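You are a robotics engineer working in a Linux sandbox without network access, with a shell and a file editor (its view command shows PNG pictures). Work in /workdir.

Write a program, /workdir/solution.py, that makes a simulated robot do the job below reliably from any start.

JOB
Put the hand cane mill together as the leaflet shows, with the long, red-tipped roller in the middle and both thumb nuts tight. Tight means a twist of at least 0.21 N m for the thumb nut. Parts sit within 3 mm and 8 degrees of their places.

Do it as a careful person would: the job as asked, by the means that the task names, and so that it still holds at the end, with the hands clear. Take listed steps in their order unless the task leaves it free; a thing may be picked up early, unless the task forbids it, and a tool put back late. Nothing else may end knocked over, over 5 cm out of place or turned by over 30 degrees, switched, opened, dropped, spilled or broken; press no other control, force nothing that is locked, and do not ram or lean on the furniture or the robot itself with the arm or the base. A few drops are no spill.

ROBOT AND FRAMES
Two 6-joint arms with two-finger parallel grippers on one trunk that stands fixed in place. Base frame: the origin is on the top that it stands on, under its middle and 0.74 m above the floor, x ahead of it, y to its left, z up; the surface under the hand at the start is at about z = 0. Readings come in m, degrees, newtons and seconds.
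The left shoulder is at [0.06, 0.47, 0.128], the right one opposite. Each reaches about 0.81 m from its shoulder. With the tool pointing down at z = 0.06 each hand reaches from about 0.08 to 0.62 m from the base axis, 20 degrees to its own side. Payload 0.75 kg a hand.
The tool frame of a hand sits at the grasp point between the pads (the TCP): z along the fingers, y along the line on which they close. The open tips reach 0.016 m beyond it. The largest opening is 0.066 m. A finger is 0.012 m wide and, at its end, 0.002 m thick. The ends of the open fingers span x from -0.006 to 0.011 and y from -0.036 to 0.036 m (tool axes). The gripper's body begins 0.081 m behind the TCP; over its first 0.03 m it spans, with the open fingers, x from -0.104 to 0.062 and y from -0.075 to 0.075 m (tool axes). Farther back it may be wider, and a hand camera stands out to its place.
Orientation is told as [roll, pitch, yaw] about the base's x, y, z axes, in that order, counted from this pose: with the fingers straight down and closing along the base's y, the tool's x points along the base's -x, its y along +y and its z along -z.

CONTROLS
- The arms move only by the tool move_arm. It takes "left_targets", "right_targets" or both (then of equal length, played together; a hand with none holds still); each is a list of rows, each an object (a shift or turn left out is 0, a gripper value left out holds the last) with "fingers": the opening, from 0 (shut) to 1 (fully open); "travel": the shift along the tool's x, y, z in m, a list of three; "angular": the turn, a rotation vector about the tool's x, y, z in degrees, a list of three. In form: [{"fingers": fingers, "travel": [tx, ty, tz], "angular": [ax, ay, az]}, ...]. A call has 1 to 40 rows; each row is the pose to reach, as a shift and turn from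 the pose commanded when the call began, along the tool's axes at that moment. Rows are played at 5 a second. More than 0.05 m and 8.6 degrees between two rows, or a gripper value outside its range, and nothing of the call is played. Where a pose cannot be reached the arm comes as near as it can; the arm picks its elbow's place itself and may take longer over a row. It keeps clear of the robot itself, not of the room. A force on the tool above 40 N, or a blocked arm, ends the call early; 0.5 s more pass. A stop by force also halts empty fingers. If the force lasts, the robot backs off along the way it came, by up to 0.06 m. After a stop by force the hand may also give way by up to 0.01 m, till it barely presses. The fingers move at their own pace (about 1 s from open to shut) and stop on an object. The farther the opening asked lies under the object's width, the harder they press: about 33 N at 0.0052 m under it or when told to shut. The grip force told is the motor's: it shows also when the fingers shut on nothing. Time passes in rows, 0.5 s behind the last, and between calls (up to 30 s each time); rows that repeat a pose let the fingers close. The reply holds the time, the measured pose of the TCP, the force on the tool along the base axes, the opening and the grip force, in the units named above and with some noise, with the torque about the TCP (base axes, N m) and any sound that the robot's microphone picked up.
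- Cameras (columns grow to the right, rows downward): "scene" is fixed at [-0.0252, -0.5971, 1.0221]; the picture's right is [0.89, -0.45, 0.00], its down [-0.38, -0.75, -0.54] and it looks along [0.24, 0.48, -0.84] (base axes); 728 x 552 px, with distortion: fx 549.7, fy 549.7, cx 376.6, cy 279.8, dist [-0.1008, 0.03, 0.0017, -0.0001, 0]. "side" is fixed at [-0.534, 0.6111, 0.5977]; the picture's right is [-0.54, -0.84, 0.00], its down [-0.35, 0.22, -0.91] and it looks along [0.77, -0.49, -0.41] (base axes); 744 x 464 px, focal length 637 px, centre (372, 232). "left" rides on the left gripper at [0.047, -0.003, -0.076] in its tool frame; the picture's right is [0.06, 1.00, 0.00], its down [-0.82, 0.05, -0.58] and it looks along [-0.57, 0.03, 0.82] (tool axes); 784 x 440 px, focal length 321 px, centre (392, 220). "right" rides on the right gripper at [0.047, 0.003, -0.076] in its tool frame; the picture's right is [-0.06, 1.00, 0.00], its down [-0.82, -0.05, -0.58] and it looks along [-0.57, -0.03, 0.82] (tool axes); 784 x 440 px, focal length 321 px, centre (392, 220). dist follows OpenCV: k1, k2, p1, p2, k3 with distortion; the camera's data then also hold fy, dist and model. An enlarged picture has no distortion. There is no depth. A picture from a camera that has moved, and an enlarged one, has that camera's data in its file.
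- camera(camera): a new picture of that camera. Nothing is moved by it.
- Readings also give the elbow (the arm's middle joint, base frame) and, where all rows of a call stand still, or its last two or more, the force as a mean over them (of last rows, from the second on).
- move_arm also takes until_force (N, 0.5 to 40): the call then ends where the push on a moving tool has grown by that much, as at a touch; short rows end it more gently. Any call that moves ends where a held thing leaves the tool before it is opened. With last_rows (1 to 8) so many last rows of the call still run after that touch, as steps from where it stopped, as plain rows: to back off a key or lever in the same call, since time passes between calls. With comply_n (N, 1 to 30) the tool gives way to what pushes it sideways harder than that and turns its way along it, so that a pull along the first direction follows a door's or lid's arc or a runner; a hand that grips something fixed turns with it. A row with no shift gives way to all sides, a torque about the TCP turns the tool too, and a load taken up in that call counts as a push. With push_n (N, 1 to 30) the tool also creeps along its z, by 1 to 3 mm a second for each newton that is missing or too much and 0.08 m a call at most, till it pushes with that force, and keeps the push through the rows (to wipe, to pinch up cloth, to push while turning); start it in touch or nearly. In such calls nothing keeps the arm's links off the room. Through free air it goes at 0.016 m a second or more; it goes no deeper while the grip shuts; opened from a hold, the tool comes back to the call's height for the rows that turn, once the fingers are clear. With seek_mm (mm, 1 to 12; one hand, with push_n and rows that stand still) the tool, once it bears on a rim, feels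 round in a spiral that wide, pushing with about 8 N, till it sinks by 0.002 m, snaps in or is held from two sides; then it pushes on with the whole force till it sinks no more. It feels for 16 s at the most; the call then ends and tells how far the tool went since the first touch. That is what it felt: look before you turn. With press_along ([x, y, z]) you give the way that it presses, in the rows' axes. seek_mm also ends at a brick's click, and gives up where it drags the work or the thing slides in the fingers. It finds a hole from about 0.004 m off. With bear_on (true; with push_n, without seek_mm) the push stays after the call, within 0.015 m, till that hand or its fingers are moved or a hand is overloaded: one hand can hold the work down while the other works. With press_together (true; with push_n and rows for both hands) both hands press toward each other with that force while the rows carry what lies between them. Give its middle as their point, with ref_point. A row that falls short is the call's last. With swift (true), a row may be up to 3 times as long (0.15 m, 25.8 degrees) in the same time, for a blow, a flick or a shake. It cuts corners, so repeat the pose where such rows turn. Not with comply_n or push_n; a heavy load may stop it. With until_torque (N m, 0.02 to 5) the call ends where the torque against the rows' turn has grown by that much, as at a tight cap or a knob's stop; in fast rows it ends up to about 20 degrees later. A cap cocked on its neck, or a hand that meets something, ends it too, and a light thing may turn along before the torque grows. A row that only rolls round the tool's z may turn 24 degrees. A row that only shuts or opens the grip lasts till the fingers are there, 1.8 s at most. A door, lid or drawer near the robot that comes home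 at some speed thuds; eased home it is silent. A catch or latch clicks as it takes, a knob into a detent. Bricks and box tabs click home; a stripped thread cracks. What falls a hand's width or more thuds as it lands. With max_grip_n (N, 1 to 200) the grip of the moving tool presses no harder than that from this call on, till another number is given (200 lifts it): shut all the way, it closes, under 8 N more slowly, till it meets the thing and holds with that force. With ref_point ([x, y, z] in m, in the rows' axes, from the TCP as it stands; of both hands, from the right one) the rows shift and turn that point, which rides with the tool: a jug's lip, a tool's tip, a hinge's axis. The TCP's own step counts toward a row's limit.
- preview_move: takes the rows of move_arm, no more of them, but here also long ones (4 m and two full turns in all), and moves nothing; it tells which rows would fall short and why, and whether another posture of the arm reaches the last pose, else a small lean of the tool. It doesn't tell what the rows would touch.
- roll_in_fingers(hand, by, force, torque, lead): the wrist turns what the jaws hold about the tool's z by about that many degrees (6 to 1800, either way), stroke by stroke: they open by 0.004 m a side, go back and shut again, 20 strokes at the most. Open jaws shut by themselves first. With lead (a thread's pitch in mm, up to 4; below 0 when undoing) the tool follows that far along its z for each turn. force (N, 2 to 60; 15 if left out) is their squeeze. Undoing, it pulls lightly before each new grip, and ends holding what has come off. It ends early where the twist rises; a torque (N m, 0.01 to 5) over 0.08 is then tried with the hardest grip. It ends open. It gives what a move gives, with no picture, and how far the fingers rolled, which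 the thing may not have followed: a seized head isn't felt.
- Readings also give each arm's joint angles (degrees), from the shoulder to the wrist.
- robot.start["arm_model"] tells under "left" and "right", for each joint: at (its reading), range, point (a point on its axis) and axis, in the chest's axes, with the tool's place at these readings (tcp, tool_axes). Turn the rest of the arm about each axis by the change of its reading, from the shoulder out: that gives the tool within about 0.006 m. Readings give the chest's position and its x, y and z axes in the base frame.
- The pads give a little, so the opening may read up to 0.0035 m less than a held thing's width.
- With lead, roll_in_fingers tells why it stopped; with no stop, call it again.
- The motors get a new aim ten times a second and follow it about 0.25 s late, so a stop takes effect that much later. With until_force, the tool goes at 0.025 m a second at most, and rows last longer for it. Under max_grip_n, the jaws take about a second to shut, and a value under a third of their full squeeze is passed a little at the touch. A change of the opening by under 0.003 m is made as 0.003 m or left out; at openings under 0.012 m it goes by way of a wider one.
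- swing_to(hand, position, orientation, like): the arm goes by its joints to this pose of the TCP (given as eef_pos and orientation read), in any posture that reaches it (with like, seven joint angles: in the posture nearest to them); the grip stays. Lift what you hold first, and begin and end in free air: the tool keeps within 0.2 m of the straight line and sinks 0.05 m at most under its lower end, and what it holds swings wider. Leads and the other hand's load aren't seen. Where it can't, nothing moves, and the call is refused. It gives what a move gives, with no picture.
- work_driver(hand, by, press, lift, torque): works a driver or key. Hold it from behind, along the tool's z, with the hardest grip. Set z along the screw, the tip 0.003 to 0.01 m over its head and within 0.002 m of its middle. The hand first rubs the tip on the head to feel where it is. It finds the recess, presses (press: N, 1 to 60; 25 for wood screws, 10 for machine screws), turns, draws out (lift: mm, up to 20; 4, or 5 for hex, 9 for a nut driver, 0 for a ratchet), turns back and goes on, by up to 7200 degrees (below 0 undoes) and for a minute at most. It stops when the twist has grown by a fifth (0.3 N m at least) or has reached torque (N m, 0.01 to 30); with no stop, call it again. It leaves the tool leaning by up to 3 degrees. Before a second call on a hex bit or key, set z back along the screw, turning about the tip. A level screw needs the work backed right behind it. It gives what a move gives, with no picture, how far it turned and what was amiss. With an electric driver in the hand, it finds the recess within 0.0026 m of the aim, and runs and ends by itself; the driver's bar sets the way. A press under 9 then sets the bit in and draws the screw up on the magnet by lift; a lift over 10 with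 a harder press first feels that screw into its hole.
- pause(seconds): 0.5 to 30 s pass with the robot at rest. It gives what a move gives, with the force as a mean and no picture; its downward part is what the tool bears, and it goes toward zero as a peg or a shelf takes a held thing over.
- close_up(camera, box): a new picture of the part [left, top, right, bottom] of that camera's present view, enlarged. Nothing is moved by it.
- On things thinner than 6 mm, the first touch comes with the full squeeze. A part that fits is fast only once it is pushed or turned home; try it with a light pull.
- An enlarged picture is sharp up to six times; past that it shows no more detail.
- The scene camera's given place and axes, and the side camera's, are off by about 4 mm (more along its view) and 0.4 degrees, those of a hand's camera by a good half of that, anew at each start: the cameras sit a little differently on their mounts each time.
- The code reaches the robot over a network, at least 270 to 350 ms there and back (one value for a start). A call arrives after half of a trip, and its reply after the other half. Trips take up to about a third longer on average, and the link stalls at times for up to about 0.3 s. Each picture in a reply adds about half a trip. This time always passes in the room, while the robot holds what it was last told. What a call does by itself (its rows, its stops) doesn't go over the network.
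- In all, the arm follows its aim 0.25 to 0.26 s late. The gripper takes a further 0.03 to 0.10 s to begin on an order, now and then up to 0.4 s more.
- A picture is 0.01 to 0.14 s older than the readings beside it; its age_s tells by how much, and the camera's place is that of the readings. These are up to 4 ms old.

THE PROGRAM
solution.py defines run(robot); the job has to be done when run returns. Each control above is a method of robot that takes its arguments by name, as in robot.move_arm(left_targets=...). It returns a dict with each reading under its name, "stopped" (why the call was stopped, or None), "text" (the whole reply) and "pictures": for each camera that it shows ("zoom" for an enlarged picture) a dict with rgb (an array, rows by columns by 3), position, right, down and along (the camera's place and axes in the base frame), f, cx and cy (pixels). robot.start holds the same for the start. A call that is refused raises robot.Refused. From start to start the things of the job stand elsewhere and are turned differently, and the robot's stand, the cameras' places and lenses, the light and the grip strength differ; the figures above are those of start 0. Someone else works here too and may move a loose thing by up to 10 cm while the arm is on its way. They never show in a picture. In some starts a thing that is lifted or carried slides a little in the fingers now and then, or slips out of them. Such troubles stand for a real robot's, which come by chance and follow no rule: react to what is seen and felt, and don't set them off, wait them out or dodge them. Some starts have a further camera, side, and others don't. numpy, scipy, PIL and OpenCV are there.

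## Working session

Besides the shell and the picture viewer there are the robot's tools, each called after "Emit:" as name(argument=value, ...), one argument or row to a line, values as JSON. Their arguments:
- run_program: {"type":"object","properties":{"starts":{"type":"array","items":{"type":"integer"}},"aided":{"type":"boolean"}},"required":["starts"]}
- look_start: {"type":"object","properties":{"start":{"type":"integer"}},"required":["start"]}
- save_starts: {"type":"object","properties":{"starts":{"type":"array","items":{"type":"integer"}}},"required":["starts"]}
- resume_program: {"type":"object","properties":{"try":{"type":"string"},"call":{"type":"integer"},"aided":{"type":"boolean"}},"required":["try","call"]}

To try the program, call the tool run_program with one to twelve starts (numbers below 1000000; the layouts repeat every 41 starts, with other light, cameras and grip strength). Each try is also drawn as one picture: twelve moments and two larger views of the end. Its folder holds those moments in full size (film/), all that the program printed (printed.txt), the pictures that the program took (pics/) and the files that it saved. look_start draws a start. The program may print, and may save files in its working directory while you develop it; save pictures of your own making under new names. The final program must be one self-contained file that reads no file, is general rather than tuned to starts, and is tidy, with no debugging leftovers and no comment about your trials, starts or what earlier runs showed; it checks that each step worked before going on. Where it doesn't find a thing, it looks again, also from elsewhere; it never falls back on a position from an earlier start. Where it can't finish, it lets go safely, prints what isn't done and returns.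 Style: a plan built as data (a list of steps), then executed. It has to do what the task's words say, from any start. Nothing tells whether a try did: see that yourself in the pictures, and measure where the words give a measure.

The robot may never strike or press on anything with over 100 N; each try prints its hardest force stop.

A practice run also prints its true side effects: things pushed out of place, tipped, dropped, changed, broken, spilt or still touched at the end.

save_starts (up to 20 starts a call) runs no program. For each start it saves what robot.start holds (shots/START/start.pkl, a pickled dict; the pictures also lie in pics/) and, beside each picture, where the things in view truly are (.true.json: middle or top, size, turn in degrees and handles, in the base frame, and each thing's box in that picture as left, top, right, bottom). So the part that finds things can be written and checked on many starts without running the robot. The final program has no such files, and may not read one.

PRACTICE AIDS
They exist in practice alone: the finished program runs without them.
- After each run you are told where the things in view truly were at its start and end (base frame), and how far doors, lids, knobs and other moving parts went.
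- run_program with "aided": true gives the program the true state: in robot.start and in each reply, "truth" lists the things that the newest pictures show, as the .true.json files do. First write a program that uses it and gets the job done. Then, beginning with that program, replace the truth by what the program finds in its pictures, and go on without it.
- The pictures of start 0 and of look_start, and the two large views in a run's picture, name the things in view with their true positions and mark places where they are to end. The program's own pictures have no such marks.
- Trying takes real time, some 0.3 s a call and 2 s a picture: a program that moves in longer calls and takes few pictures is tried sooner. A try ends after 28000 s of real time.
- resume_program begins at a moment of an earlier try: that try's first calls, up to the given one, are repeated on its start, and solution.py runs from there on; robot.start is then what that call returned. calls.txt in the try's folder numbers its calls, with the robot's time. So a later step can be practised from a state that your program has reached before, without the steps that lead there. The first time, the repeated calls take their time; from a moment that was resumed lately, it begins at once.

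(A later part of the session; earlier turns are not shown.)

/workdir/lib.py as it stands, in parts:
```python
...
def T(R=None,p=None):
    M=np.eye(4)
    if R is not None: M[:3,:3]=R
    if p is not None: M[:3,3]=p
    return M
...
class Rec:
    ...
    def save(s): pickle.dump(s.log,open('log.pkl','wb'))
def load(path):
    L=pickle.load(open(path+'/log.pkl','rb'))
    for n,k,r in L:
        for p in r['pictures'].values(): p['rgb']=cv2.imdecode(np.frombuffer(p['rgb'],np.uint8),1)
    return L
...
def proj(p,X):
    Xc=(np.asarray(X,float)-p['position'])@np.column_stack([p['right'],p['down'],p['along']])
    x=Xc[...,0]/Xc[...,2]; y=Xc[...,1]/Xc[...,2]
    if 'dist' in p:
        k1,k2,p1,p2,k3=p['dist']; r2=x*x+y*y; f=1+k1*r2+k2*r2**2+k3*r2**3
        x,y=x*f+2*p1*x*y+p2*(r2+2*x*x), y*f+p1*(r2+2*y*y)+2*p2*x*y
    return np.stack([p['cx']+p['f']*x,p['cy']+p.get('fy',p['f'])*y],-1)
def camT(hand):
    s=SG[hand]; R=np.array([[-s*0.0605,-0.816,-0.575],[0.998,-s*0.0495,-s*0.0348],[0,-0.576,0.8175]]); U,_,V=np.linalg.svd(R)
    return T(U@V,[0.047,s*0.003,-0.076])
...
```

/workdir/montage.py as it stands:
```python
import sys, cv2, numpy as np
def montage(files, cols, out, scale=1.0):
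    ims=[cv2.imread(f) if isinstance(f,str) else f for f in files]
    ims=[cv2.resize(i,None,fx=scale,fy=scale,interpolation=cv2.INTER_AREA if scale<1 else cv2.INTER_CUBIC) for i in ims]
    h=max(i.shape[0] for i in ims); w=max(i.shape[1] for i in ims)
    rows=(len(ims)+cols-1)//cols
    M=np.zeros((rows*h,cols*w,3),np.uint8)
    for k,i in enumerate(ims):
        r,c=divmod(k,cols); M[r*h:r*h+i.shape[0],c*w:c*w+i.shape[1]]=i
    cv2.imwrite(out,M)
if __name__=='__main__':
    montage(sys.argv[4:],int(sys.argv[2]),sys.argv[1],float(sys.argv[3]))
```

View /workdir/tmp/m.png

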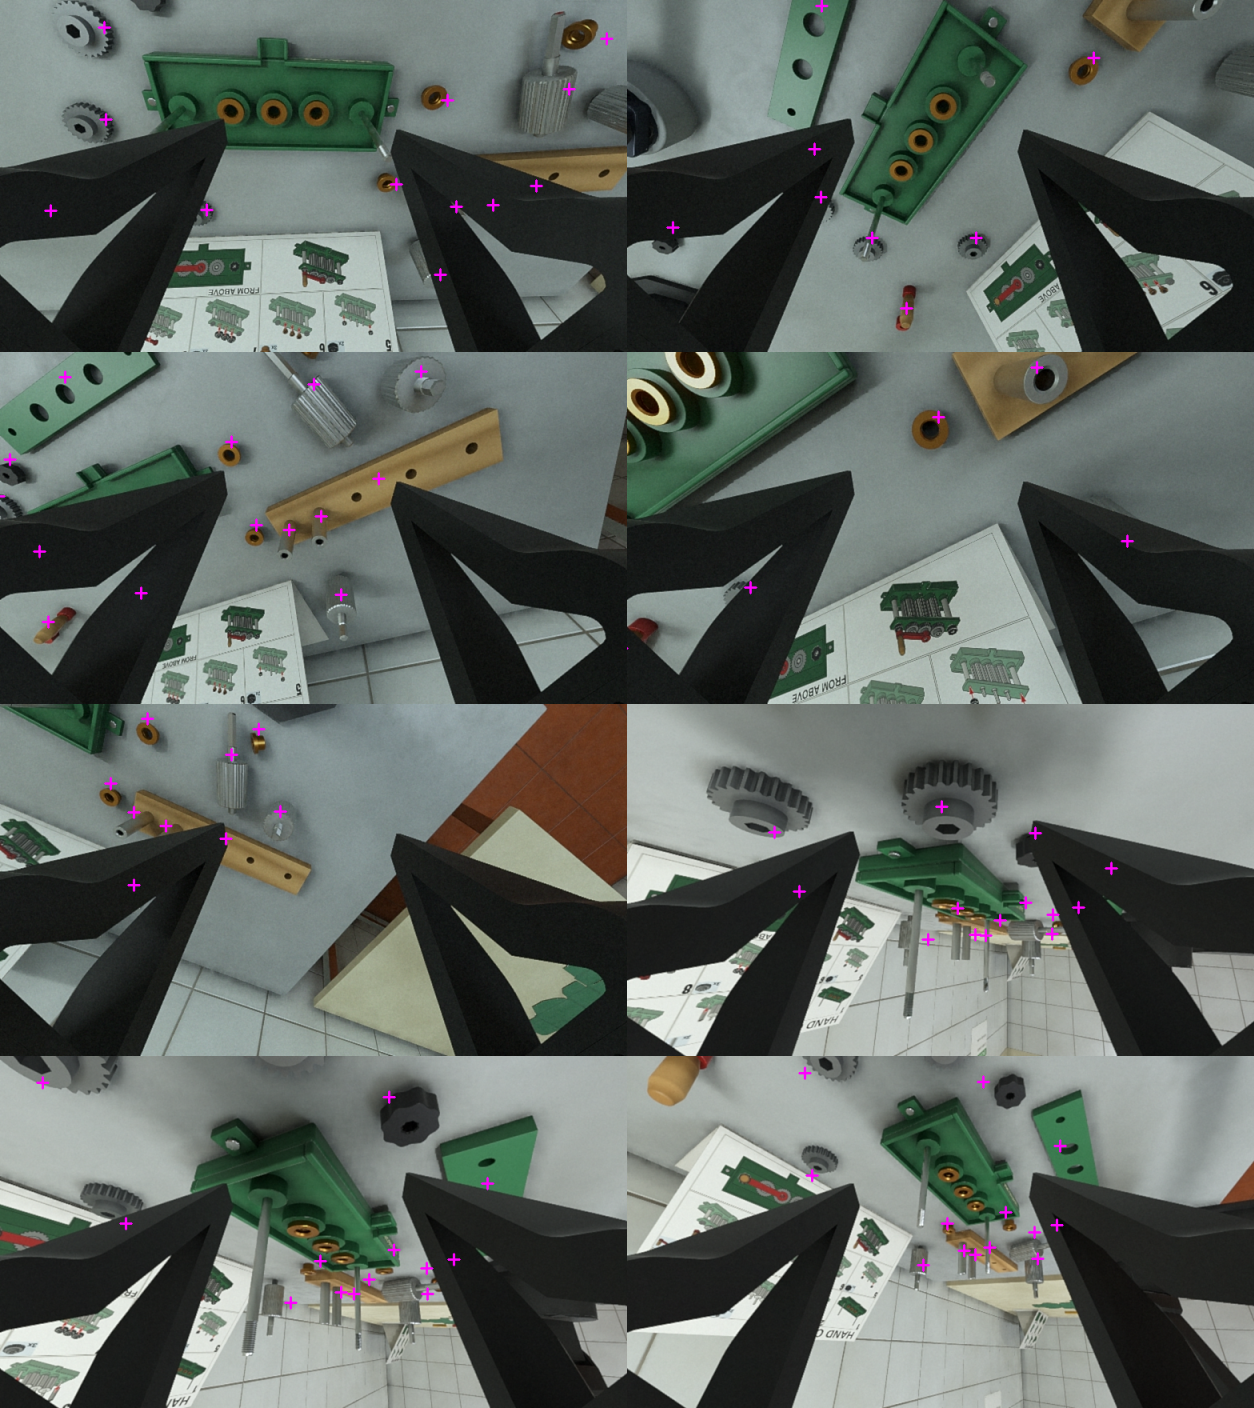

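```bash
cd /workdir; python3 montage.py tmp/m3.png 2 1 runs/010_start2/pics/0{02,03,06,07,09,13}_zoom.png
```

```text
(no output)
```

View /workdir/tmp/m3.png

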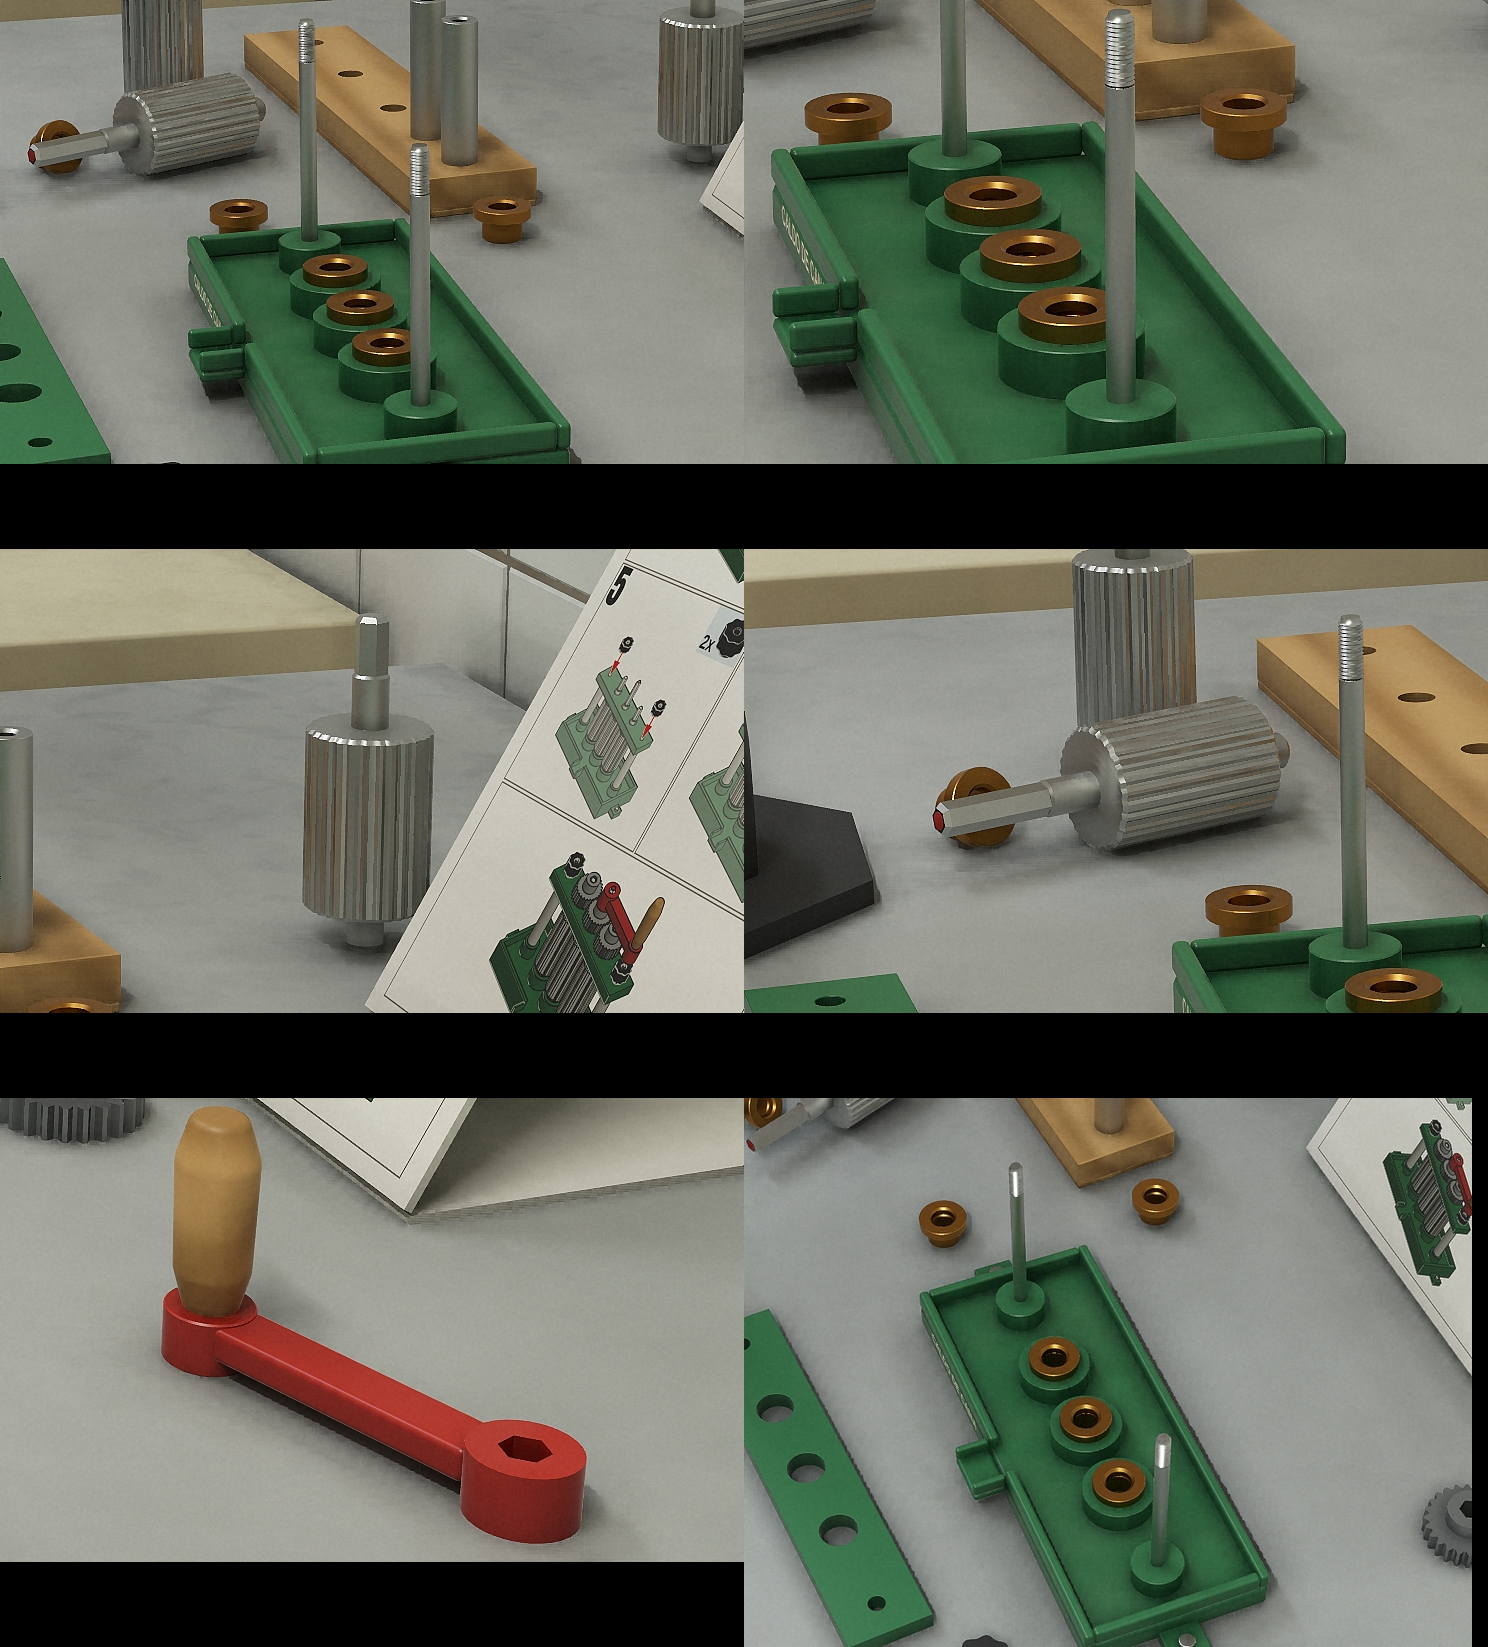

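```bash
cd /workdir; cat > t1.py <<'E'
from lib import *
np.set_printoptions(suppress=True,linewidth=200,precision=1)
L=load('runs/010_start2'); Z=[r['pictures']['zoom'] for n,k,r in L if n=='close_up']
def ray(p,u): d=np.array(p['right'])*(u[0]-p['cx'])/p['f']+np.array(p['down'])*(u[1]-p['cy'])/p['f']+p['along']; return d/np.linalg.norm(d)
def tri(a,u,b,v):
    A=0;B=0
    for p,w in ((a,u),(b,v)):
        d=ray(p,w); M=np.eye(3)-np.outer(d,d); A=A+M; B=B+M@p['position']
    return np.linalg.solve(A,B)
a,b=Z[0],Z[10]
P={}
for n,u,v in (('bushA',(239,208),(199,120)),('bushB',(502,206),(411,97)),('studF',(306,20),(272,68)),('bossF',(309,242),(276,201)),('studN',(421,145),(419,340)),('bossN',(420,402),(413,465)),('f1',(335,267),(310,259)),('f2',(360,302),(341,319)),('f3',(386,342),(375,383)),('cFL',(190,238),(177,195)),('cFR',(408,220),(342,148)),('cNR',(570,423),(530,482))):
    P[n]=tri(a,u,b,v)*1000; print(n,P[n])
# profiles along a vertical axis
def prof(p,X,ys,w=None):
    zs=np.linspace(-0.02,0.2,2201); U=proj(p,[[X[0],X[1],z] for z in zs]); out=np.array([zs[np.argmin(abs(U[:,1]-y))] for y in ys])*1000
    d=(np.array([*X,0.05])-p['position'])@p['along']; return out-out[0], d/p['f']*1000
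print(prof(Z[4],(0.561,0.412),[393,352,180,176,128,74,68]))
print(prof(Z[6],(0.45,-0.15),[258,210,180,55,18]))
print(prof(Z[1],(0.415,0.315),[151,118,104]))
E
python3 t1.py
```

```text
bushA [283.1 371.9   8.6]
bushB [417.1 339.5   8. ]
studF [300.7 276.4 132.2]
bossF [300.4 278.3  19.4]
studN [300.3  62.3 132.3]
bossN [299.4  62.1  22.2]
f1 [300.4 221.3  26. ]
f2 [300.2 171.   26.6]
f3 [300.  120.   26.7]
cFL [246.6 309.   16.2]
cFR [356.9 307.3  16. ]
cNR [353.9  27.6  21. ]
(array([  0. ,  16.2,  83.1,  84.7, 103.1, 123.6, 125.9]), np.float64(0.3753574663354687))
(array([ 0. , 14.7, 23.8, 61.5, 72.4]), np.float64(0.276556973424116))
(array([ 0. , 11.9, 17. ]), np.float64(0.3417495698784155))
```

```bash
cd /workdir
cat > vis.py <<'E'
import math, numpy as np, cv2
from scipy.spatial import ConvexHull
def turn(v): return cv2.Rodrigues(np.asarray(v,float))[0]
def rotvec(R):
    from scipy.spatial.transform import Rotation
    return Rotation.from_matrix(R[:3,:3]).as_rotvec()
def frame(R=np.eye(3),p=(0,0,0)):
    M=np.eye(4); M[:3,:3]=R; M[:3,3]=p; return M
def inverse(M): return frame(M[:3,:3].T,-M[:3,:3].T@M[:3,3])
def apply(M,X): return np.asarray(X,float)@M[:3,:3].T+M[:3,3]
def nudge(M,d): return frame(turn(d[3:])@M[:3,:3],M[:3,3]+d[:3])
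def gap(A,B): return np.r_[A[:3,3]-B[:3,3],rotvec(A[:3,:3]@B[:3,:3].T)]
def flat(x,y,z=0,yaw=0): return frame(turn([0,0,math.radians(yaw)]),[x,y,z])
def ngon(r,n,at=(0,0),phase=0):
    a=np.radians(phase)+np.arange(n)*2*np.pi/n
    return np.c_[np.cos(a),np.sin(a)]*np.reshape(r,(-1,1))+at
STEP=0.75
class Shape:
    def __init__(s): s.P=np.zeros((0,3)); s.D=np.zeros((0,3)); s.W=np.zeros(0); s.walls=[]; s.solids=[]; s.corners=[]
    def add(s,P,D,w):
        s.P=np.r_[s.P,P]; s.D=np.r_[s.D,D]; s.W=np.r_[s.W,np.full(len(P),w)]; return s
    def line(s,a,b,w=1):
        a,b=np.asarray(a,float),np.asarray(b,float); L=np.linalg.norm(b-a); n=max(1,int(L/STEP+.137))
        return s.add(a+np.outer((np.arange(n)+.5)/n,b-a),np.tile((b-a)/L,(n,1)),w)
    def loop(s,xy,z,w=1):
        for a,b in zip(xy,np.roll(xy,-1,0)): s.line([*a,z],[*b,z],w)
        return s
    def ring(s,r,z,at=(0,0),w=1):
        n=int(2*np.pi*r/STEP+.137); u=ngon(1,n)
        return s.add(np.c_[u*r+at,np.full(n,z)],np.c_[-u[:,1],u[:,0],np.zeros(n)],w)
    def hull(s,X):
        s.corners.append(np.asarray(X,float)); s.solids.append(np.unique(ConvexHull(X).equations.round(6),axis=0)); return s
    def prism(s,xy,z0,z1):
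        if NOSOLID: return s
        return s.hull([[*p,z] for p in xy for z in (z0,z1)])
    def drum(s,r,z0,z1,at=(0,0),w=1):
        if w: s.walls.append((*at,r,z0,z1,w))
        return s.prism(ngon(r,16,at),z0,z1)
    def edges(s,eye):
        P,D,W=[s.P],[s.D],[s.W]
        for x,y,r,z0,z1,w in s.walls:
            v=eye[:2]-(x,y); d=np.hypot(*v); n=max(1,int((z1-z0)/STEP+.137))
            for side in (1,-1):
                a=math.atan2(v[1],v[0])+side*math.acos(min(1,r/d))
                P.append(np.c_[np.full(n,x+r*math.cos(a)),np.full(n,y+r*math.sin(a)),z0+(np.arange(n)+.5)/n*(z1-z0)])
                D.append(np.tile([0,0,1.],(n,1))); W.append(np.full(n,w*(d>1.15*r)))
        return np.concatenate(P),np.concatenate(D),np.concatenate(W)
NOSOLID=False
def rect(x0,x1,y0,y1): return np.array([[x0,y0],[x1,y0],[x1,y1],[x0,y1]],float)
def hidden(eye,X,things,slack=0.3):
    out=np.zeros(len(X),bool)
    for shape,M in things:
        Mi=inverse(M); e=apply(Mi,eye); V=apply(Mi,X)-e; L=np.linalg.norm(V,axis=1)
        for E in shape.solids:
            a=E[:,:3]@e+E[:,3]+0.05; b=V@E[:,:3].T; b[np.abs(b)<1e-9]=1e-9; t=-a/b
            t0=np.where(b<0,t,0).max(1); t1=np.minimum(np.where(b>0,t,1).min(1),1)
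            out|=(t1-t0)*L>slack
    return out
class Picture:
    def __init__(s,p):
        s.rgb=p['rgb']; s.f=p['f']; s.c=np.array([p['cx'],p['cy']])-0.5; s.h,s.w=s.rgb.shape[:2]
        U,_,V=np.linalg.svd(np.column_stack([p['right'],p['down'],p['along']])); s.read=frame(U@V,np.array(p['position'])*1000); s._g={}
        if 'dist' in p:
            K=np.array([[s.f,0,s.c[0]],[0,p['fy'],s.c[1]],[0,0,1]]); s.rgb=cv2.undistort(s.rgb,K,np.array(p['dist']))
    def pixels(s,Xc): return s.c+s.f*Xc[...,:2]/np.maximum(Xc[...,2:],1e-3)
    def grad(s,blur):
        if blur not in s._g:
            I=cv2.GaussianBlur(np.sqrt(s.rgb.astype(np.float32)+8)*20,(0,0),blur)
            gx,gy=cv2.Scharr(I,-1,1,0,scale=1/32),cv2.Scharr(I,-1,0,1,scale=1/32)
            noise=float(np.median(np.sqrt((gx[::4,::4]**2+gy[::4,::4]**2).sum(2))))
            s._g[blur]=gx,gy,noise
        return s._g[blur]
def look_up(I,U): return cv2.remap(I,np.ascontiguousarray(U,np.float32),None,cv2.INTER_LINEAR)
def project(pic,cam,shape,M):
    P,D,W=shape.edges(apply(inverse(M),cam[:3,3])); A=inverse(cam)@M
    Xc=apply(A,P); U=pic.pixels(Xc); t=pic.pixels(Xc+0.01*D@A[:3,:3].T)-U; L=np.linalg.norm(t,axis=1)+1e-9
    return P,U,np.c_[-t[:,1],t[:,0]]/L[:,None],L*100*STEP,W,Xc
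def visible(pic,cam,shape,M,things,spacing=4):
    P,U,N,L,W,Xc=project(pic,cam,shape,M)
    ok=(Xc[:,2]>20)&(U>3).all(1)&(U<(pic.w-4,pic.h-4)).all(1)&(W>0)
    k=np.floor(np.cumsum(np.minimum(L,spacing)*ok)/spacing+1e-6); i=np.flatnonzero(ok&(np.diff(k,prepend=0)>0))
    return i[~hidden(cam[:3,3],apply(M,P[i]),things)]
def snap(pic,U,N,reach,blur=1.0):
    """offset along N to the likeliest edge, and its weight"""
    gx,gy,noise=pic.grad(blur); k=np.arange(-int(2*reach+2),int(2*reach+2)+.1,0.5)
    Tn=np.c_[N[:,1],-N[:,0]]; Q=U[:,None]+k[None,:,None]*N[:,None]; X=0;Y=0
    for o in (-1.5,0,1.5):
        X=X+look_up(gx,Q+o*Tn[:,None])/3; Y=Y+look_up(gy,Q+o*Tn[:,None])/3
    g=np.linalg.norm(X*N[:,:1,None]+Y*N[:,1:,None],axis=2); t=np.linalg.norm(X*Tn[:,:1,None]+Y*Tn[:,1:,None],axis=2)
    m=g[:,1:-1]; peak=(m>=g[:,:-2])&(m>g[:,2:]); e=np.maximum(m-1.5*t[:,1:-1]-0.3*noise,0); q=peak*e/(e+2*noise)
    j=np.argmax(q*np.exp(-0.5*(k[1:-1]/reach)**2),1); r=np.arange(len(U))
    a,b,c=g[r,j],g[r,j+1],g[r,j+2]
    return k[j+1]+0.25*np.clip((a-c)/np.minimum(a-2*b+c,-1e-6),-1,1),q[r,j]
def draw(pic,cam,things,occl=(),scale=1,only=None):
    im=cv2.resize(pic.rgb[...,::-1],None,fx=scale,fy=scale,interpolation=cv2.INTER_CUBIC)
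    for sh,M in (only or things):
        i=visible(pic,cam,sh,M,list(things)+list(occl),4/scale); U=project(pic,cam,sh,M)[1][i]
        for u in (U+.5)*scale-.5: cv2.circle(im,(int(u[0]*16),int(u[1]*16)),12,(255,0,255),-1,cv2.LINE_AA,4)
    return im
E
cat > shapes.py <<'E'
from vis import *
G=dict(pitch=49.5,stud=105,fl_z=36,fl_t=5,fl_r=15,ch_r=8,bore_r=6.5,ch_d=1.5,boss_r=21,sb_r=15,sb_z=30,stud_r=4,stud_z=140,tip_r=3,
 tx=55,ty=137,rim_z=26,rim_w=5,floor_z=16,scr_y=147,scr_z=8,scr_r=4.5,tab_w=12,tab_y=158,tab_z=5,sp_w=16,sp_x=72,
 b_h=18,b_sr=10.5,pl_x=25,pl_y=125,pl_h=12,pl_R=11,pl_r=4.75,
 ro_r=24,ro_z0=14,ro_z1=83,ro_j=6.4,ro_z2=103,hex_r=6.4,hex_t=5.2,ro_s=128.5,ro_l=150.,
 tu_r=10,tu_h=79,tu_c=5.6,tu_b=4.5,g_h=22,g_t=12,g_hub=13,g_hex=6.5,g_ro=24.6,g_ri=22,n_ro=16,n_ri=14.3,n_h=17,n_b=4.3,
 c_r=15,c_h=18,c_hex=6.5,c_L=105,c_r2=13,c_h2=15,c_w=8,c_z0=3,c_z1=14,c_k=12,c_kz=73,bl_x=35,bl_y=165,bl_h=40,bl_r=7,bl_p=90,bl_0=-40)
try:
    import json; G.update(json.load(open('/workdir/geom.json')))
except FileNotFoundError: pass
class NS:
    def __init__(s,d): s.__dict__.update(d)
def flange(s,g,z,at=(0,0)):
    s.ring(g.fl_r,z,at).ring(g.ch_r,z,at).ring(g.bore_r,z-g.ch_d,at,.5).ring(g.fl_r,z-g.fl_t,at,.5).drum(g.fl_r,z-g.fl_t,z-g.ch_d-.1,at)
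def make(G):
    g=NS(G); S={}
    s=S['mill']=Shape()
    for y in (-g.pitch,0,g.pitch):
        flange(s,g,g.fl_z,(0,y)); s.ring(g.boss_r,g.fl_z-g.fl_t,(0,y),.7).drum(g.boss_r,g.floor_z,g.fl_z-g.fl_t,(0,y),.5)
    for k in (-1,1):
        at=(0,k*g.stud); s.ring(g.sb_r,g.sb_z,at,.7).drum(g.sb_r,g.floor_z,g.sb_z,at,.5).drum(g.stud_r,g.sb_z,g.stud_z-20,at).drum(g.stud_r,g.stud_z-20,g.stud_z-2,at,0).ring(g.tip_r,g.stud_z,at)
        s.ring(g.scr_r,g.scr_z,(0,k*g.scr_y))
        s.line([g.tab_w,k*(g.ty+2),g.tab_z],[g.tab_w,k*g.tab_y,g.tab_z],.3).line([-g.tab_w,k*(g.ty+2),g.tab_z],[-g.tab_w,k*g.tab_y,g.tab_z],.3).line([-g.tab_w,k*g.tab_y,g.tab_z],[g.tab_w,k*g.tab_y,g.tab_z],.3)
        s.prism(rect(-g.tx,g.tx,k*(g.ty-g.rim_w),k*g.ty),0,g.rim_z).prism(rect(k*(g.tx-g.rim_w),k*g.tx,-g.ty,g.ty),0,g.rim_z)
    s.loop(rect(-g.tx,g.tx,-g.ty,g.ty),g.rim_z,.3).loop(rect(-g.tx,g.tx,-g.ty,g.ty),1,.2).loop(rect(-g.tx+g.rim_w,g.tx-g.rim_w,-g.ty+g.rim_w,g.ty-g.rim_w),g.rim_z,.2)
    s.prism(rect(-g.tx,g.tx,-g.ty,g.ty),0,g.floor_z).prism(rect(-g.sp_x,-g.tx+g.rim_w+1,-g.sp_w,g.sp_w),8,g.rim_z+1)
    s=S['bronze bush']=Shape(); flange(s,g,g.b_h); s.drum(g.b_sr,0,g.b_h-g.fl_t).ring(g.b_sr,0,w=.5)
    s=S['bridge plate']=Shape(); R=rect(-g.pl_y,g.pl_y,-g.pl_x,g.pl_x); s.loop(R,g.pl_h).loop(R,0,.3).prism(R,0,g.pl_h)
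    for y in (-g.pitch,0,g.pitch): s.ring(g.pl_R,g.pl_h,(y,0))
    for y in (-g.stud,g.stud): s.ring(g.pl_r,g.pl_h,(y,0))
    for n,h in (('short roller',g.ro_s),('long roller',g.ro_l)):
        s=S[n]=Shape(); s.drum(g.ro_j,0,g.ro_z0).ring(g.ro_j,1,w=.5).drum(g.ro_r,g.ro_z0+1,g.ro_z1-1).ring(g.ro_r-.5,g.ro_z0+1).ring(g.ro_r-1,g.ro_z1).drum(g.ro_j,g.ro_z1,g.ro_z2).ring(g.ro_j,g.ro_z2,w=.5).ring(g.ro_j,g.ro_z1,w=.5)
        H=ngon(g.hex_r,6); s.loop(ngon(g.hex_t,6),h).loop(H,h-1.5).prism(H,g.ro_z2,h-1.5)
        for p in H: s.line([*p,g.ro_z2+1],[*p,h-1.5])
    s=S['spacer tube']=Shape(); s.drum(g.tu_r,0,g.tu_h-1.2).ring(g.tu_r,g.tu_h).ring(g.tu_c,g.tu_h).ring(g.tu_b,g.tu_h-1,w=.5).ring(g.tu_r,0)
    s=S['gear']=Shape(); s.ring(g.g_hub,g.g_h).drum(g.g_hub,g.g_t,g.g_h).loop(ngon(g.g_hex,6),g.g_h).ring(g.g_hub,g.g_t,w=.5).drum(g.g_ri,0,g.g_t,w=0)
    s=S['thumb nut']=Shape(); a=np.arange(64)*np.pi/32; s.loop(ngon((g.n_ro+g.n_ri)/2+(g.n_ro-g.n_ri)/2*np.cos(8*a),64),g.n_h).ring(g.n_b,g.n_h,w=.3).drum(g.n_ri,0,g.n_h,w=0)
    s=S['crank']=Shape(); e=(g.c_L,0); s.ring(g.c_r,g.c_h).ring(g.c_r,0,w=.5).drum(g.c_r,0,g.c_h).loop(ngon(g.c_hex,6),g.c_h).ring(g.c_r2,g.c_h2,e).ring(g.c_r2,0,e,.5).drum(g.c_r2,0,g.c_h2,e).drum(g.c_k,g.c_h2+10,g.c_kz-12,e)
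    for k in (-1,1): s.line([15,k*g.c_w,g.c_z1],[g.c_L-13,k*g.c_w,g.c_z1]).line([15,k*g.c_w,g.c_z0],[g.c_L-13,k*g.c_w,g.c_z0],.5)
    s.prism(rect(10,g.c_L-10,-g.c_w,g.c_w),g.c_z0,g.c_z1)
    s=S['draining block']=Shape(); R=rect(-g.bl_y,g.bl_y,-g.bl_x,g.bl_x); s.loop(R,g.bl_h).loop(R,0,.3).prism(R,0,g.bl_h)
    return S
E
cat > t1.py <<'E'
import lib,pickle
from vis import *
from montage import montage
np.set_printoptions(suppress=True,linewidth=200,precision=1)
L=lib.load('runs/007_start2'); print([ (i,r['pictures']['zoom']['f']) for i,(n,k,r) in enumerate(L) if n=='close_up'])
# fingers: outline of dark pixels common to all views, in tool frame
for h in ('left','right'):
    M=np.max([r['pictures'][h]['rgb'].max(2) for n,k,r in L if n=='camera' and k['camera']==h],0)
    m=(M<70).astype(np.uint8); c,_=cv2.findContours(m,cv2.RETR_EXTERNAL,cv2.CHAIN_APPROX_NONE)
    for k in c:
        if cv2.contourArea(k)>2000: print(h,cv2.approxPolyDP(k,2,True).reshape(-1,2).tolist())
    X=np.array([[x,y,z] for y in (-33,33) for x,z in ((6,16),(-6,16),(11,0),(-6,0))])
    C=lib.camT(h); C[:3,3]*=1000; Xc=apply(inverse(C),X); print((Xc[:,:2]/Xc[:,2:]*320.6+[392,220]).tolist())
im=L[0][2]['pictures']['side']['rgb']
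E
python3 t1.py | cut -c1-700
cat > solution.py <<'E'
import sys; sys.path.insert(0,'/workdir')
from lib import *
def run(robot):
    R=Rec(robot)
    R.swing_to(hand='right',position=[0.3,-0.3,0.2],orientation=[0,0,0])
    for yaw in (0,90):
        R.swing_to(hand='right',position=[0.3,-0.3,0.15],orientation=[0,0,yaw])
        p=robot.start['pictures']['side']; H,W=p['rgb'].shape[:2]
        z=2.3; u=proj(p,[0.3,-0.3,0.2]); w=W/z/2; hh=H/z/2; x=np.clip(u[0],w,W-w); y=np.clip(u[1],hh,H-hh)
        R.close_up(camera='side',box=[x-w,y-hh,x+w,y+hh])
    for f in (0.45,0.18,0):
        R.move_arm(right_targets=[{'fingers':f}]*3); R.camera(camera='right')
    R.close_up(camera='side',box=[x-w,y-hh,x+w,y+hh])
    R.save()
E
```

```text
[(5, 641.2), (8, 641.2), (12, 641.2), (13, 1603.0), (18, 801.5), (23, 641.2), (28, 801.5), (33, 801.5), (38, 705.3), (43, 1282.4), (48, 1282.4), (55, 1282.4), (60, 1282.4), (65, 1603.0), (70, 1603.0), (75, 641.2), (80, 641.2)]
left [[496, 162], [488, 189], [570, 439], [783, 439], [783, 247], [736, 245]]
left [[278, 149], [9, 209], [9, 212], [0, 210], [0, 308], [12, 301], [119, 292], [189, 242], [195, 241], [105, 340], [65, 404], [0, 344], [0, 439], [174, 439], [283, 178]]
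[[285.6419518803525, 151.0415924493621], [290.4302245808684, 185.59007532615385], [266.0770720329044, 157.72395738140327], [275.9182136607354, 212.9463051026497], [499.22645824011454, 163.09263639280152], [490.13119142324075, 196.12097112682883], [520.7244802241037, 171.87903290844864], [503.80500772572606, 224.27483433161157]]
right [[282, 160], [11, 248], [93, 250], [106, 253], [39, 250], [0, 255], [1, 344], [16, 339], [120, 321], [210, 249], [214, 249], [135, 351], [87, 439], [205, 439], [289, 190]]
right [[508, 147], [504, 179], [613, 439], [783, 439], [783, 397], [743, 427], [685, 339], [594, 241], [596, 239], [683, 300], [783, 311], [783, 216], [771, 215], [783, 213], [783, 207]]
[[284.77354175988546, 163.09263639280152], [293.86880857675925, 196.12097112682883], [263.2755197758963, 171.87903290844864], [280.19499227427394, 224.27483433161157], [498.3580481196475, 151.0415924493621], [493.5697754191316, 185.59007532615385], [517.9229279670956, 157.72395738140327], [508.0817863392646, 212.9463051026497]]
```

Emit:
run_program(
  starts=[2],
  aided=true,
)

```text
start 2: the program ran to its end; ended at 14 s after 12 calls; force stops 0; side effects: none; picture: runs/011_start2/film.png
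truly, at the start (base frame, m): bronze bush middle [0.415, 0.315, 0.009], turned 77.0 degrees; short roller middle [0.561, 0.412, 0.064], turned -6.0 degrees; gear middle [0.227, -0.045, 0.011], turned 73.0 degrees; bronze bush middle [0.283, 0.347, 0.009], turned -38.0 degrees; long roller middle [0.257, 0.477, 0.024], turned -67.0 degrees; gear middle [0.331, -0.084, 0.011], turned 78.0 degrees; bronze bush middle [0.205, 0.496, 0.012], turned -131.0 degrees; short roller middle [0.282, 0.582, 0.064], turned -14.0 degrees; gear middle [0.481, 0.017, 0.011], turned -116.0 degrees; spacer tube middle [0.406, 0.432, 0.062], turned -85.0 degrees; spacer tube middle [0.411, 0.382, 0.062], turned -85.0 degrees; bridge plate middle [0.143, 0.193, 0.006], turned -86.0 degrees; crank middle [0.469, -0.199, 0.037], turned 112.0 degrees; thumb nut middle [0.192, 0.029, 0.009], turned -5.0 degrees; thumb nut middle [0.041, -0.25, 0.009], turned -81.0 degrees; draining block middle [0.399, 0.522, 0.02], turned -85.0 degrees
truly, at the end (base frame, m): bronze bush middle [0.415, 0.315, 0.009], turned 77.0 degrees; short roller middle [0.561, 0.412, 0.064], turned -6.0 degrees; gear middle [0.227, -0.045, 0.011], turned 73.0 degrees; bronze bush middle [0.283, 0.347, 0.009], turned -38.0 degrees; long roller middle [0.257, 0.477, 0.024], turned -67.0 degrees; gear middle [0.331, -0.084, 0.011], turned 78.0 degrees; bronze bush middle [0.205, 0.496, 0.012], turned -131.0 degrees; short roller middle [0.282, 0.582, 0.064], turned -14.0 degrees; gear middle [0.481, 0.017, 0.011], turned -116.0 degrees; spacer tube middle [0.406, 0.432, 0.062], turned -85.0 degrees; spacer tube middle [0.411, 0.382, 0.062], turned -85.0 degrees; bridge plate middle [0.143, 0.193, 0.006], turned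 -86.0 degrees; crank middle [0.469, -0.199, 0.037], turned 112.0 degrees; thumb nut middle [0.192, 0.029, 0.009], turned -5.0 degrees; thumb nut middle [0.041, -0.25, 0.009], turned -81.0 degrees; draining block middle [0.399, 0.522, 0.02], turned -85.0 degrees
```

```bash
cd /workdir; python3 montage.py tmp/m3.png 2 0.9 $(ls runs/011_start2/pics/*.png | tail -6)
```

```text
(no output)
```

View /workdir/tmp/m3.png

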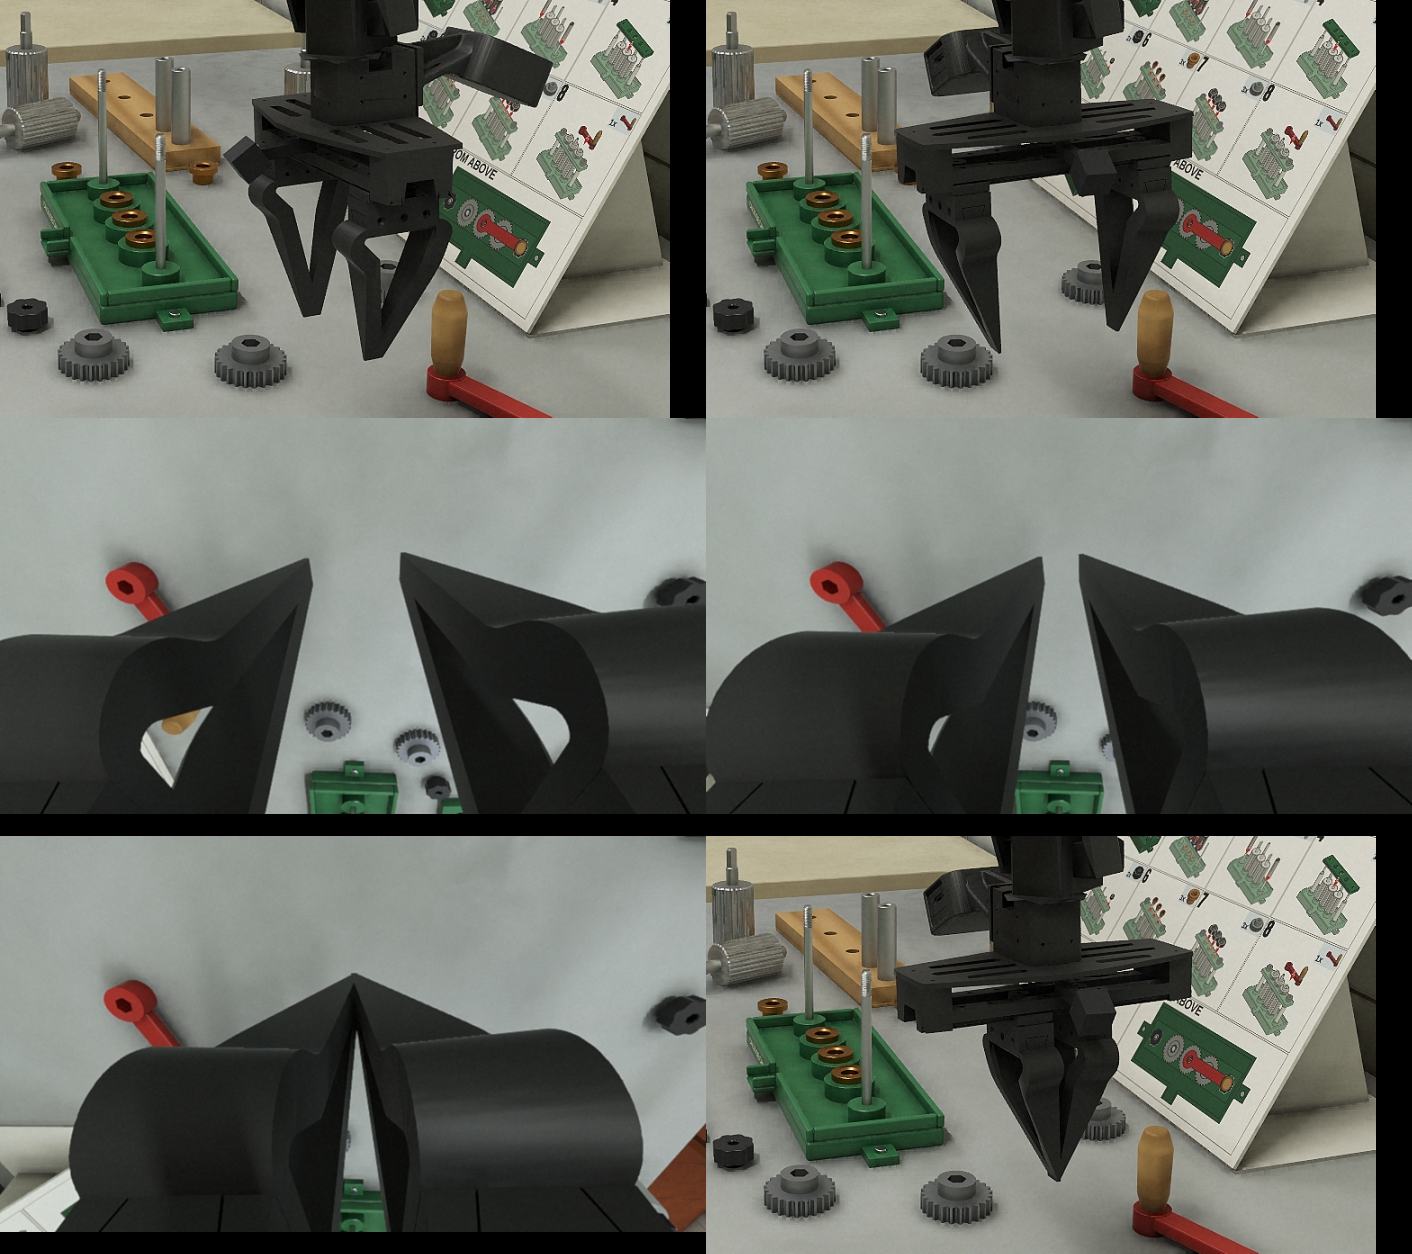

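```bash
cd /workdir; cat >> vis.py <<'E'
def field(pic,scale):
    key=('field',scale)
    if key not in pic._g:
        I=np.sqrt(pic.rgb.astype(np.float32)+8)*20
        if scale>1: I=cv2.resize(cv2.GaussianBlur(I,(0,0),0.3*scale),None,fx=1/scale,fy=1/scale,interpolation=cv2.INTER_LINEAR)
        I=cv2.GaussianBlur(I,(0,0),0.8); gx,gy=cv2.Scharr(I,-1,1,0,scale=1/32),cv2.Scharr(I,-1,0,1,scale=1/32)
        a,b,e=(gx*gx-gy*gy).sum(2),2*(gx*gy).sum(2),(gx*gx+gy*gy).sum(2)
        pic._g[key]=np.dstack([a,b])/(e+9*max(np.median(e),1.0))[...,None]
    return pic._g[key]
def sweep(pic,U,N,W,reach,scale):
    """score of the edge points for every whole shift up to reach px"""
    F=field(pic,scale); r=int(math.ceil(reach/scale)); V=np.round((U+.5)/scale-.5).astype(int); lo=V.min(0); hi=V.max(0)
    K=np.zeros((hi[1]-lo[1]+1,hi[0]-lo[0]+1,2),np.float32)
    np.add.at(K,(V[:,1]-lo[1],V[:,0]-lo[0]),np.c_[N[:,0]**2-N[:,1]**2,2*N[:,0]*N[:,1]]*W[:,None])
    F=cv2.copyMakeBorder(F,r+1,r+1,r+1,r+1,cv2.BORDER_CONSTANT)[lo[1]+1:hi[1]+2*r+2,lo[0]+1:hi[0]+2*r+2]
    S=cv2.matchTemplate(F,K,cv2.TM_CCORR)/W.sum(); _,best,_,at=cv2.minMaxLoc(S)
    return best,(np.array(at)-r)*scale
def finger_things(hand,tool,gapmm):
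    out=[]
    for k in (1,-1):
        out.append((FINGER,tool@frame(np.diag([k,k,1.]),[0,k*gapmm/2,0])))
    return out
FINGER=Shape().hull([[k*x,y,z] for k in (1,-1) for x,y,z in ((7,-.5,17),(7,3,17),(33,-.5,-45),(33,27,-47),(33,-.5,-81),(33,29,-70))])
def cam_in_tool(hand):
    import lib; C=lib.camT(hand).copy(); C[:3,3]*=1000; return C
E
cat > geo.py <<'E'
import lib,pickle,json,vis,shapes,sys
from vis import *
from montage import montage
np.set_printoptions(suppress=True,linewidth=200,precision=2)
G=dict(shapes.G); S=shapes.make(G)
# views: list of dict(pics, cam, fingers)
views=[]
L=lib.load('runs/007_start2'); truth=L[0][2]['truth']
for n,k,r in L:
    if n=='camera': views.append(dict(pics=[Picture(r['pictures'][k['camera']])],hand=k['camera']))
    if n=='close_up': views[-1]['pics'].append(Picture(r['pictures']['zoom']))
L=lib.load('runs/010_start2')
for c in ('side','scene'): views.append(dict(pics=[Picture(r['pictures']['zoom']) for n,k,r in L if n=='close_up' and k['camera']==c],hand=None))
bodies=[['mill',flat(300,146,0,0),np.array([20,20,.01,1e-5,1e-5,.05])]]
for t in truth:
    n=t['name']; x,y,z=np.array(t['centre'])*1000; sg=np.array([.3,.3,.05,1e-4,1e-4,.02])
    if t['tilt']>5 and n!='long roller': continue
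    M=flat(x,y,22 if n=='spacer tube' else 0,t['yaw'])
    if n=='long roller': M=flat(x,y,24,159)@frame(turn([0,np.pi/2,0]))@flat(0,0,-75,float(0)); sg=np.array([.3,.3,.3,.2,.2,.2])
    if n=='crank': M=M@flat(-51.5,0,0,0)
    if n=='spacer tube': sg[2:5]=[.3,.01,.01]
    bodies.append([n,M,sg])
for b in bodies: b.append(b[1].copy())
def things(): return [(S[b[0]],b[1]) for b in bodies]
def occl(v): return finger_things(v['hand'],v['cam']@inverse(cam_in_tool(v['hand'])),66) if v['hand'] else []
for v in views:
    v['cam']=v['pics'][0].read.copy(); pic=v['pics'][0]
    for scale,reach,rolls in ((4,50,(-4,-2,0,2,4)),(2,10,(-1,0,1))):
        best=(-1,)
        for a in rolls:
            v2=dict(v,cam=v['cam']@frame(turn([0,0,np.radians(a if v['hand'] else 0)]))); Us=[]
            for sh,M in things():
                i=visible(pic,v2['cam'],sh,M,things()+occl(v2),3); _,U,N,_,W,_=project(pic,v2['cam'],sh,M); Us.append(np.c_[U[i],N[i],W[i]])
            A=np.concatenate(Us); sc,d=sweep(pic,A[:,:2],A[:,2:4],A[:,4],reach,scale)
            if sc>best[0]: best=(sc,v2['cam']@frame(turn([d[1]/pic.f/1.2,-d[0]/pic.f/1.2,0] if v['hand'] else [d[1]/pic.f,-d[0]/pic.f,0])))
        v['cam']=best[1]
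    print(v['hand'],round(best[0],2),np.degrees(gap(v['cam'],pic.read)[3:]))
for v in views:
    for p in v['pics']: p._g={}
pickle.dump((views,bodies),open('tmp/geo0.pkl','wb'))
montage([draw(views[j]['pics'][0],views[j]['cam'],things(),occl(views[j])) for j in (0,6,15,16,17,18)],2,'tmp/m3.png')
E
python3 geo.py
```

```text
left 0.51 [ 2.87 -0.15 -0.47]
left 0.54 [ 2.46  0.03 -0.33]
left 0.63 [ 2.61  0.13 -0.61]
left 0.55 [ 1.17  1.38 -1.47]
left 0.63 [ 3.43 -0.81 -1.31]
left 0.29 [1.02 1.8  0.17]
left 0.43 [ 1.18  1.45 -0.87]
left 0.48 [ 2.99  2.11 -0.31]
left 0.6 [ 1.64  0.81 -0.54]
left 0.62 [ 1.72  1.86 -0.06]
left 0.39 [-0.37  0.83 -2.32]
right 0.53 [-4.87 -3.18  2.41]
right 0.36 [-3.25 -3.03  3.32]
right 0.29 [-4.13 -2.77  2.17]
right 0.27 [-3.8  -3.73  0.56]
right 0.48 [-5.76 -2.33  0.35]
right 0.28 [-5.55 -1.12 -0.47]
None 0.55 [-0.   -0.01 -0.04]
None 0.67 [-0.58 -0.24 -0.33]
```

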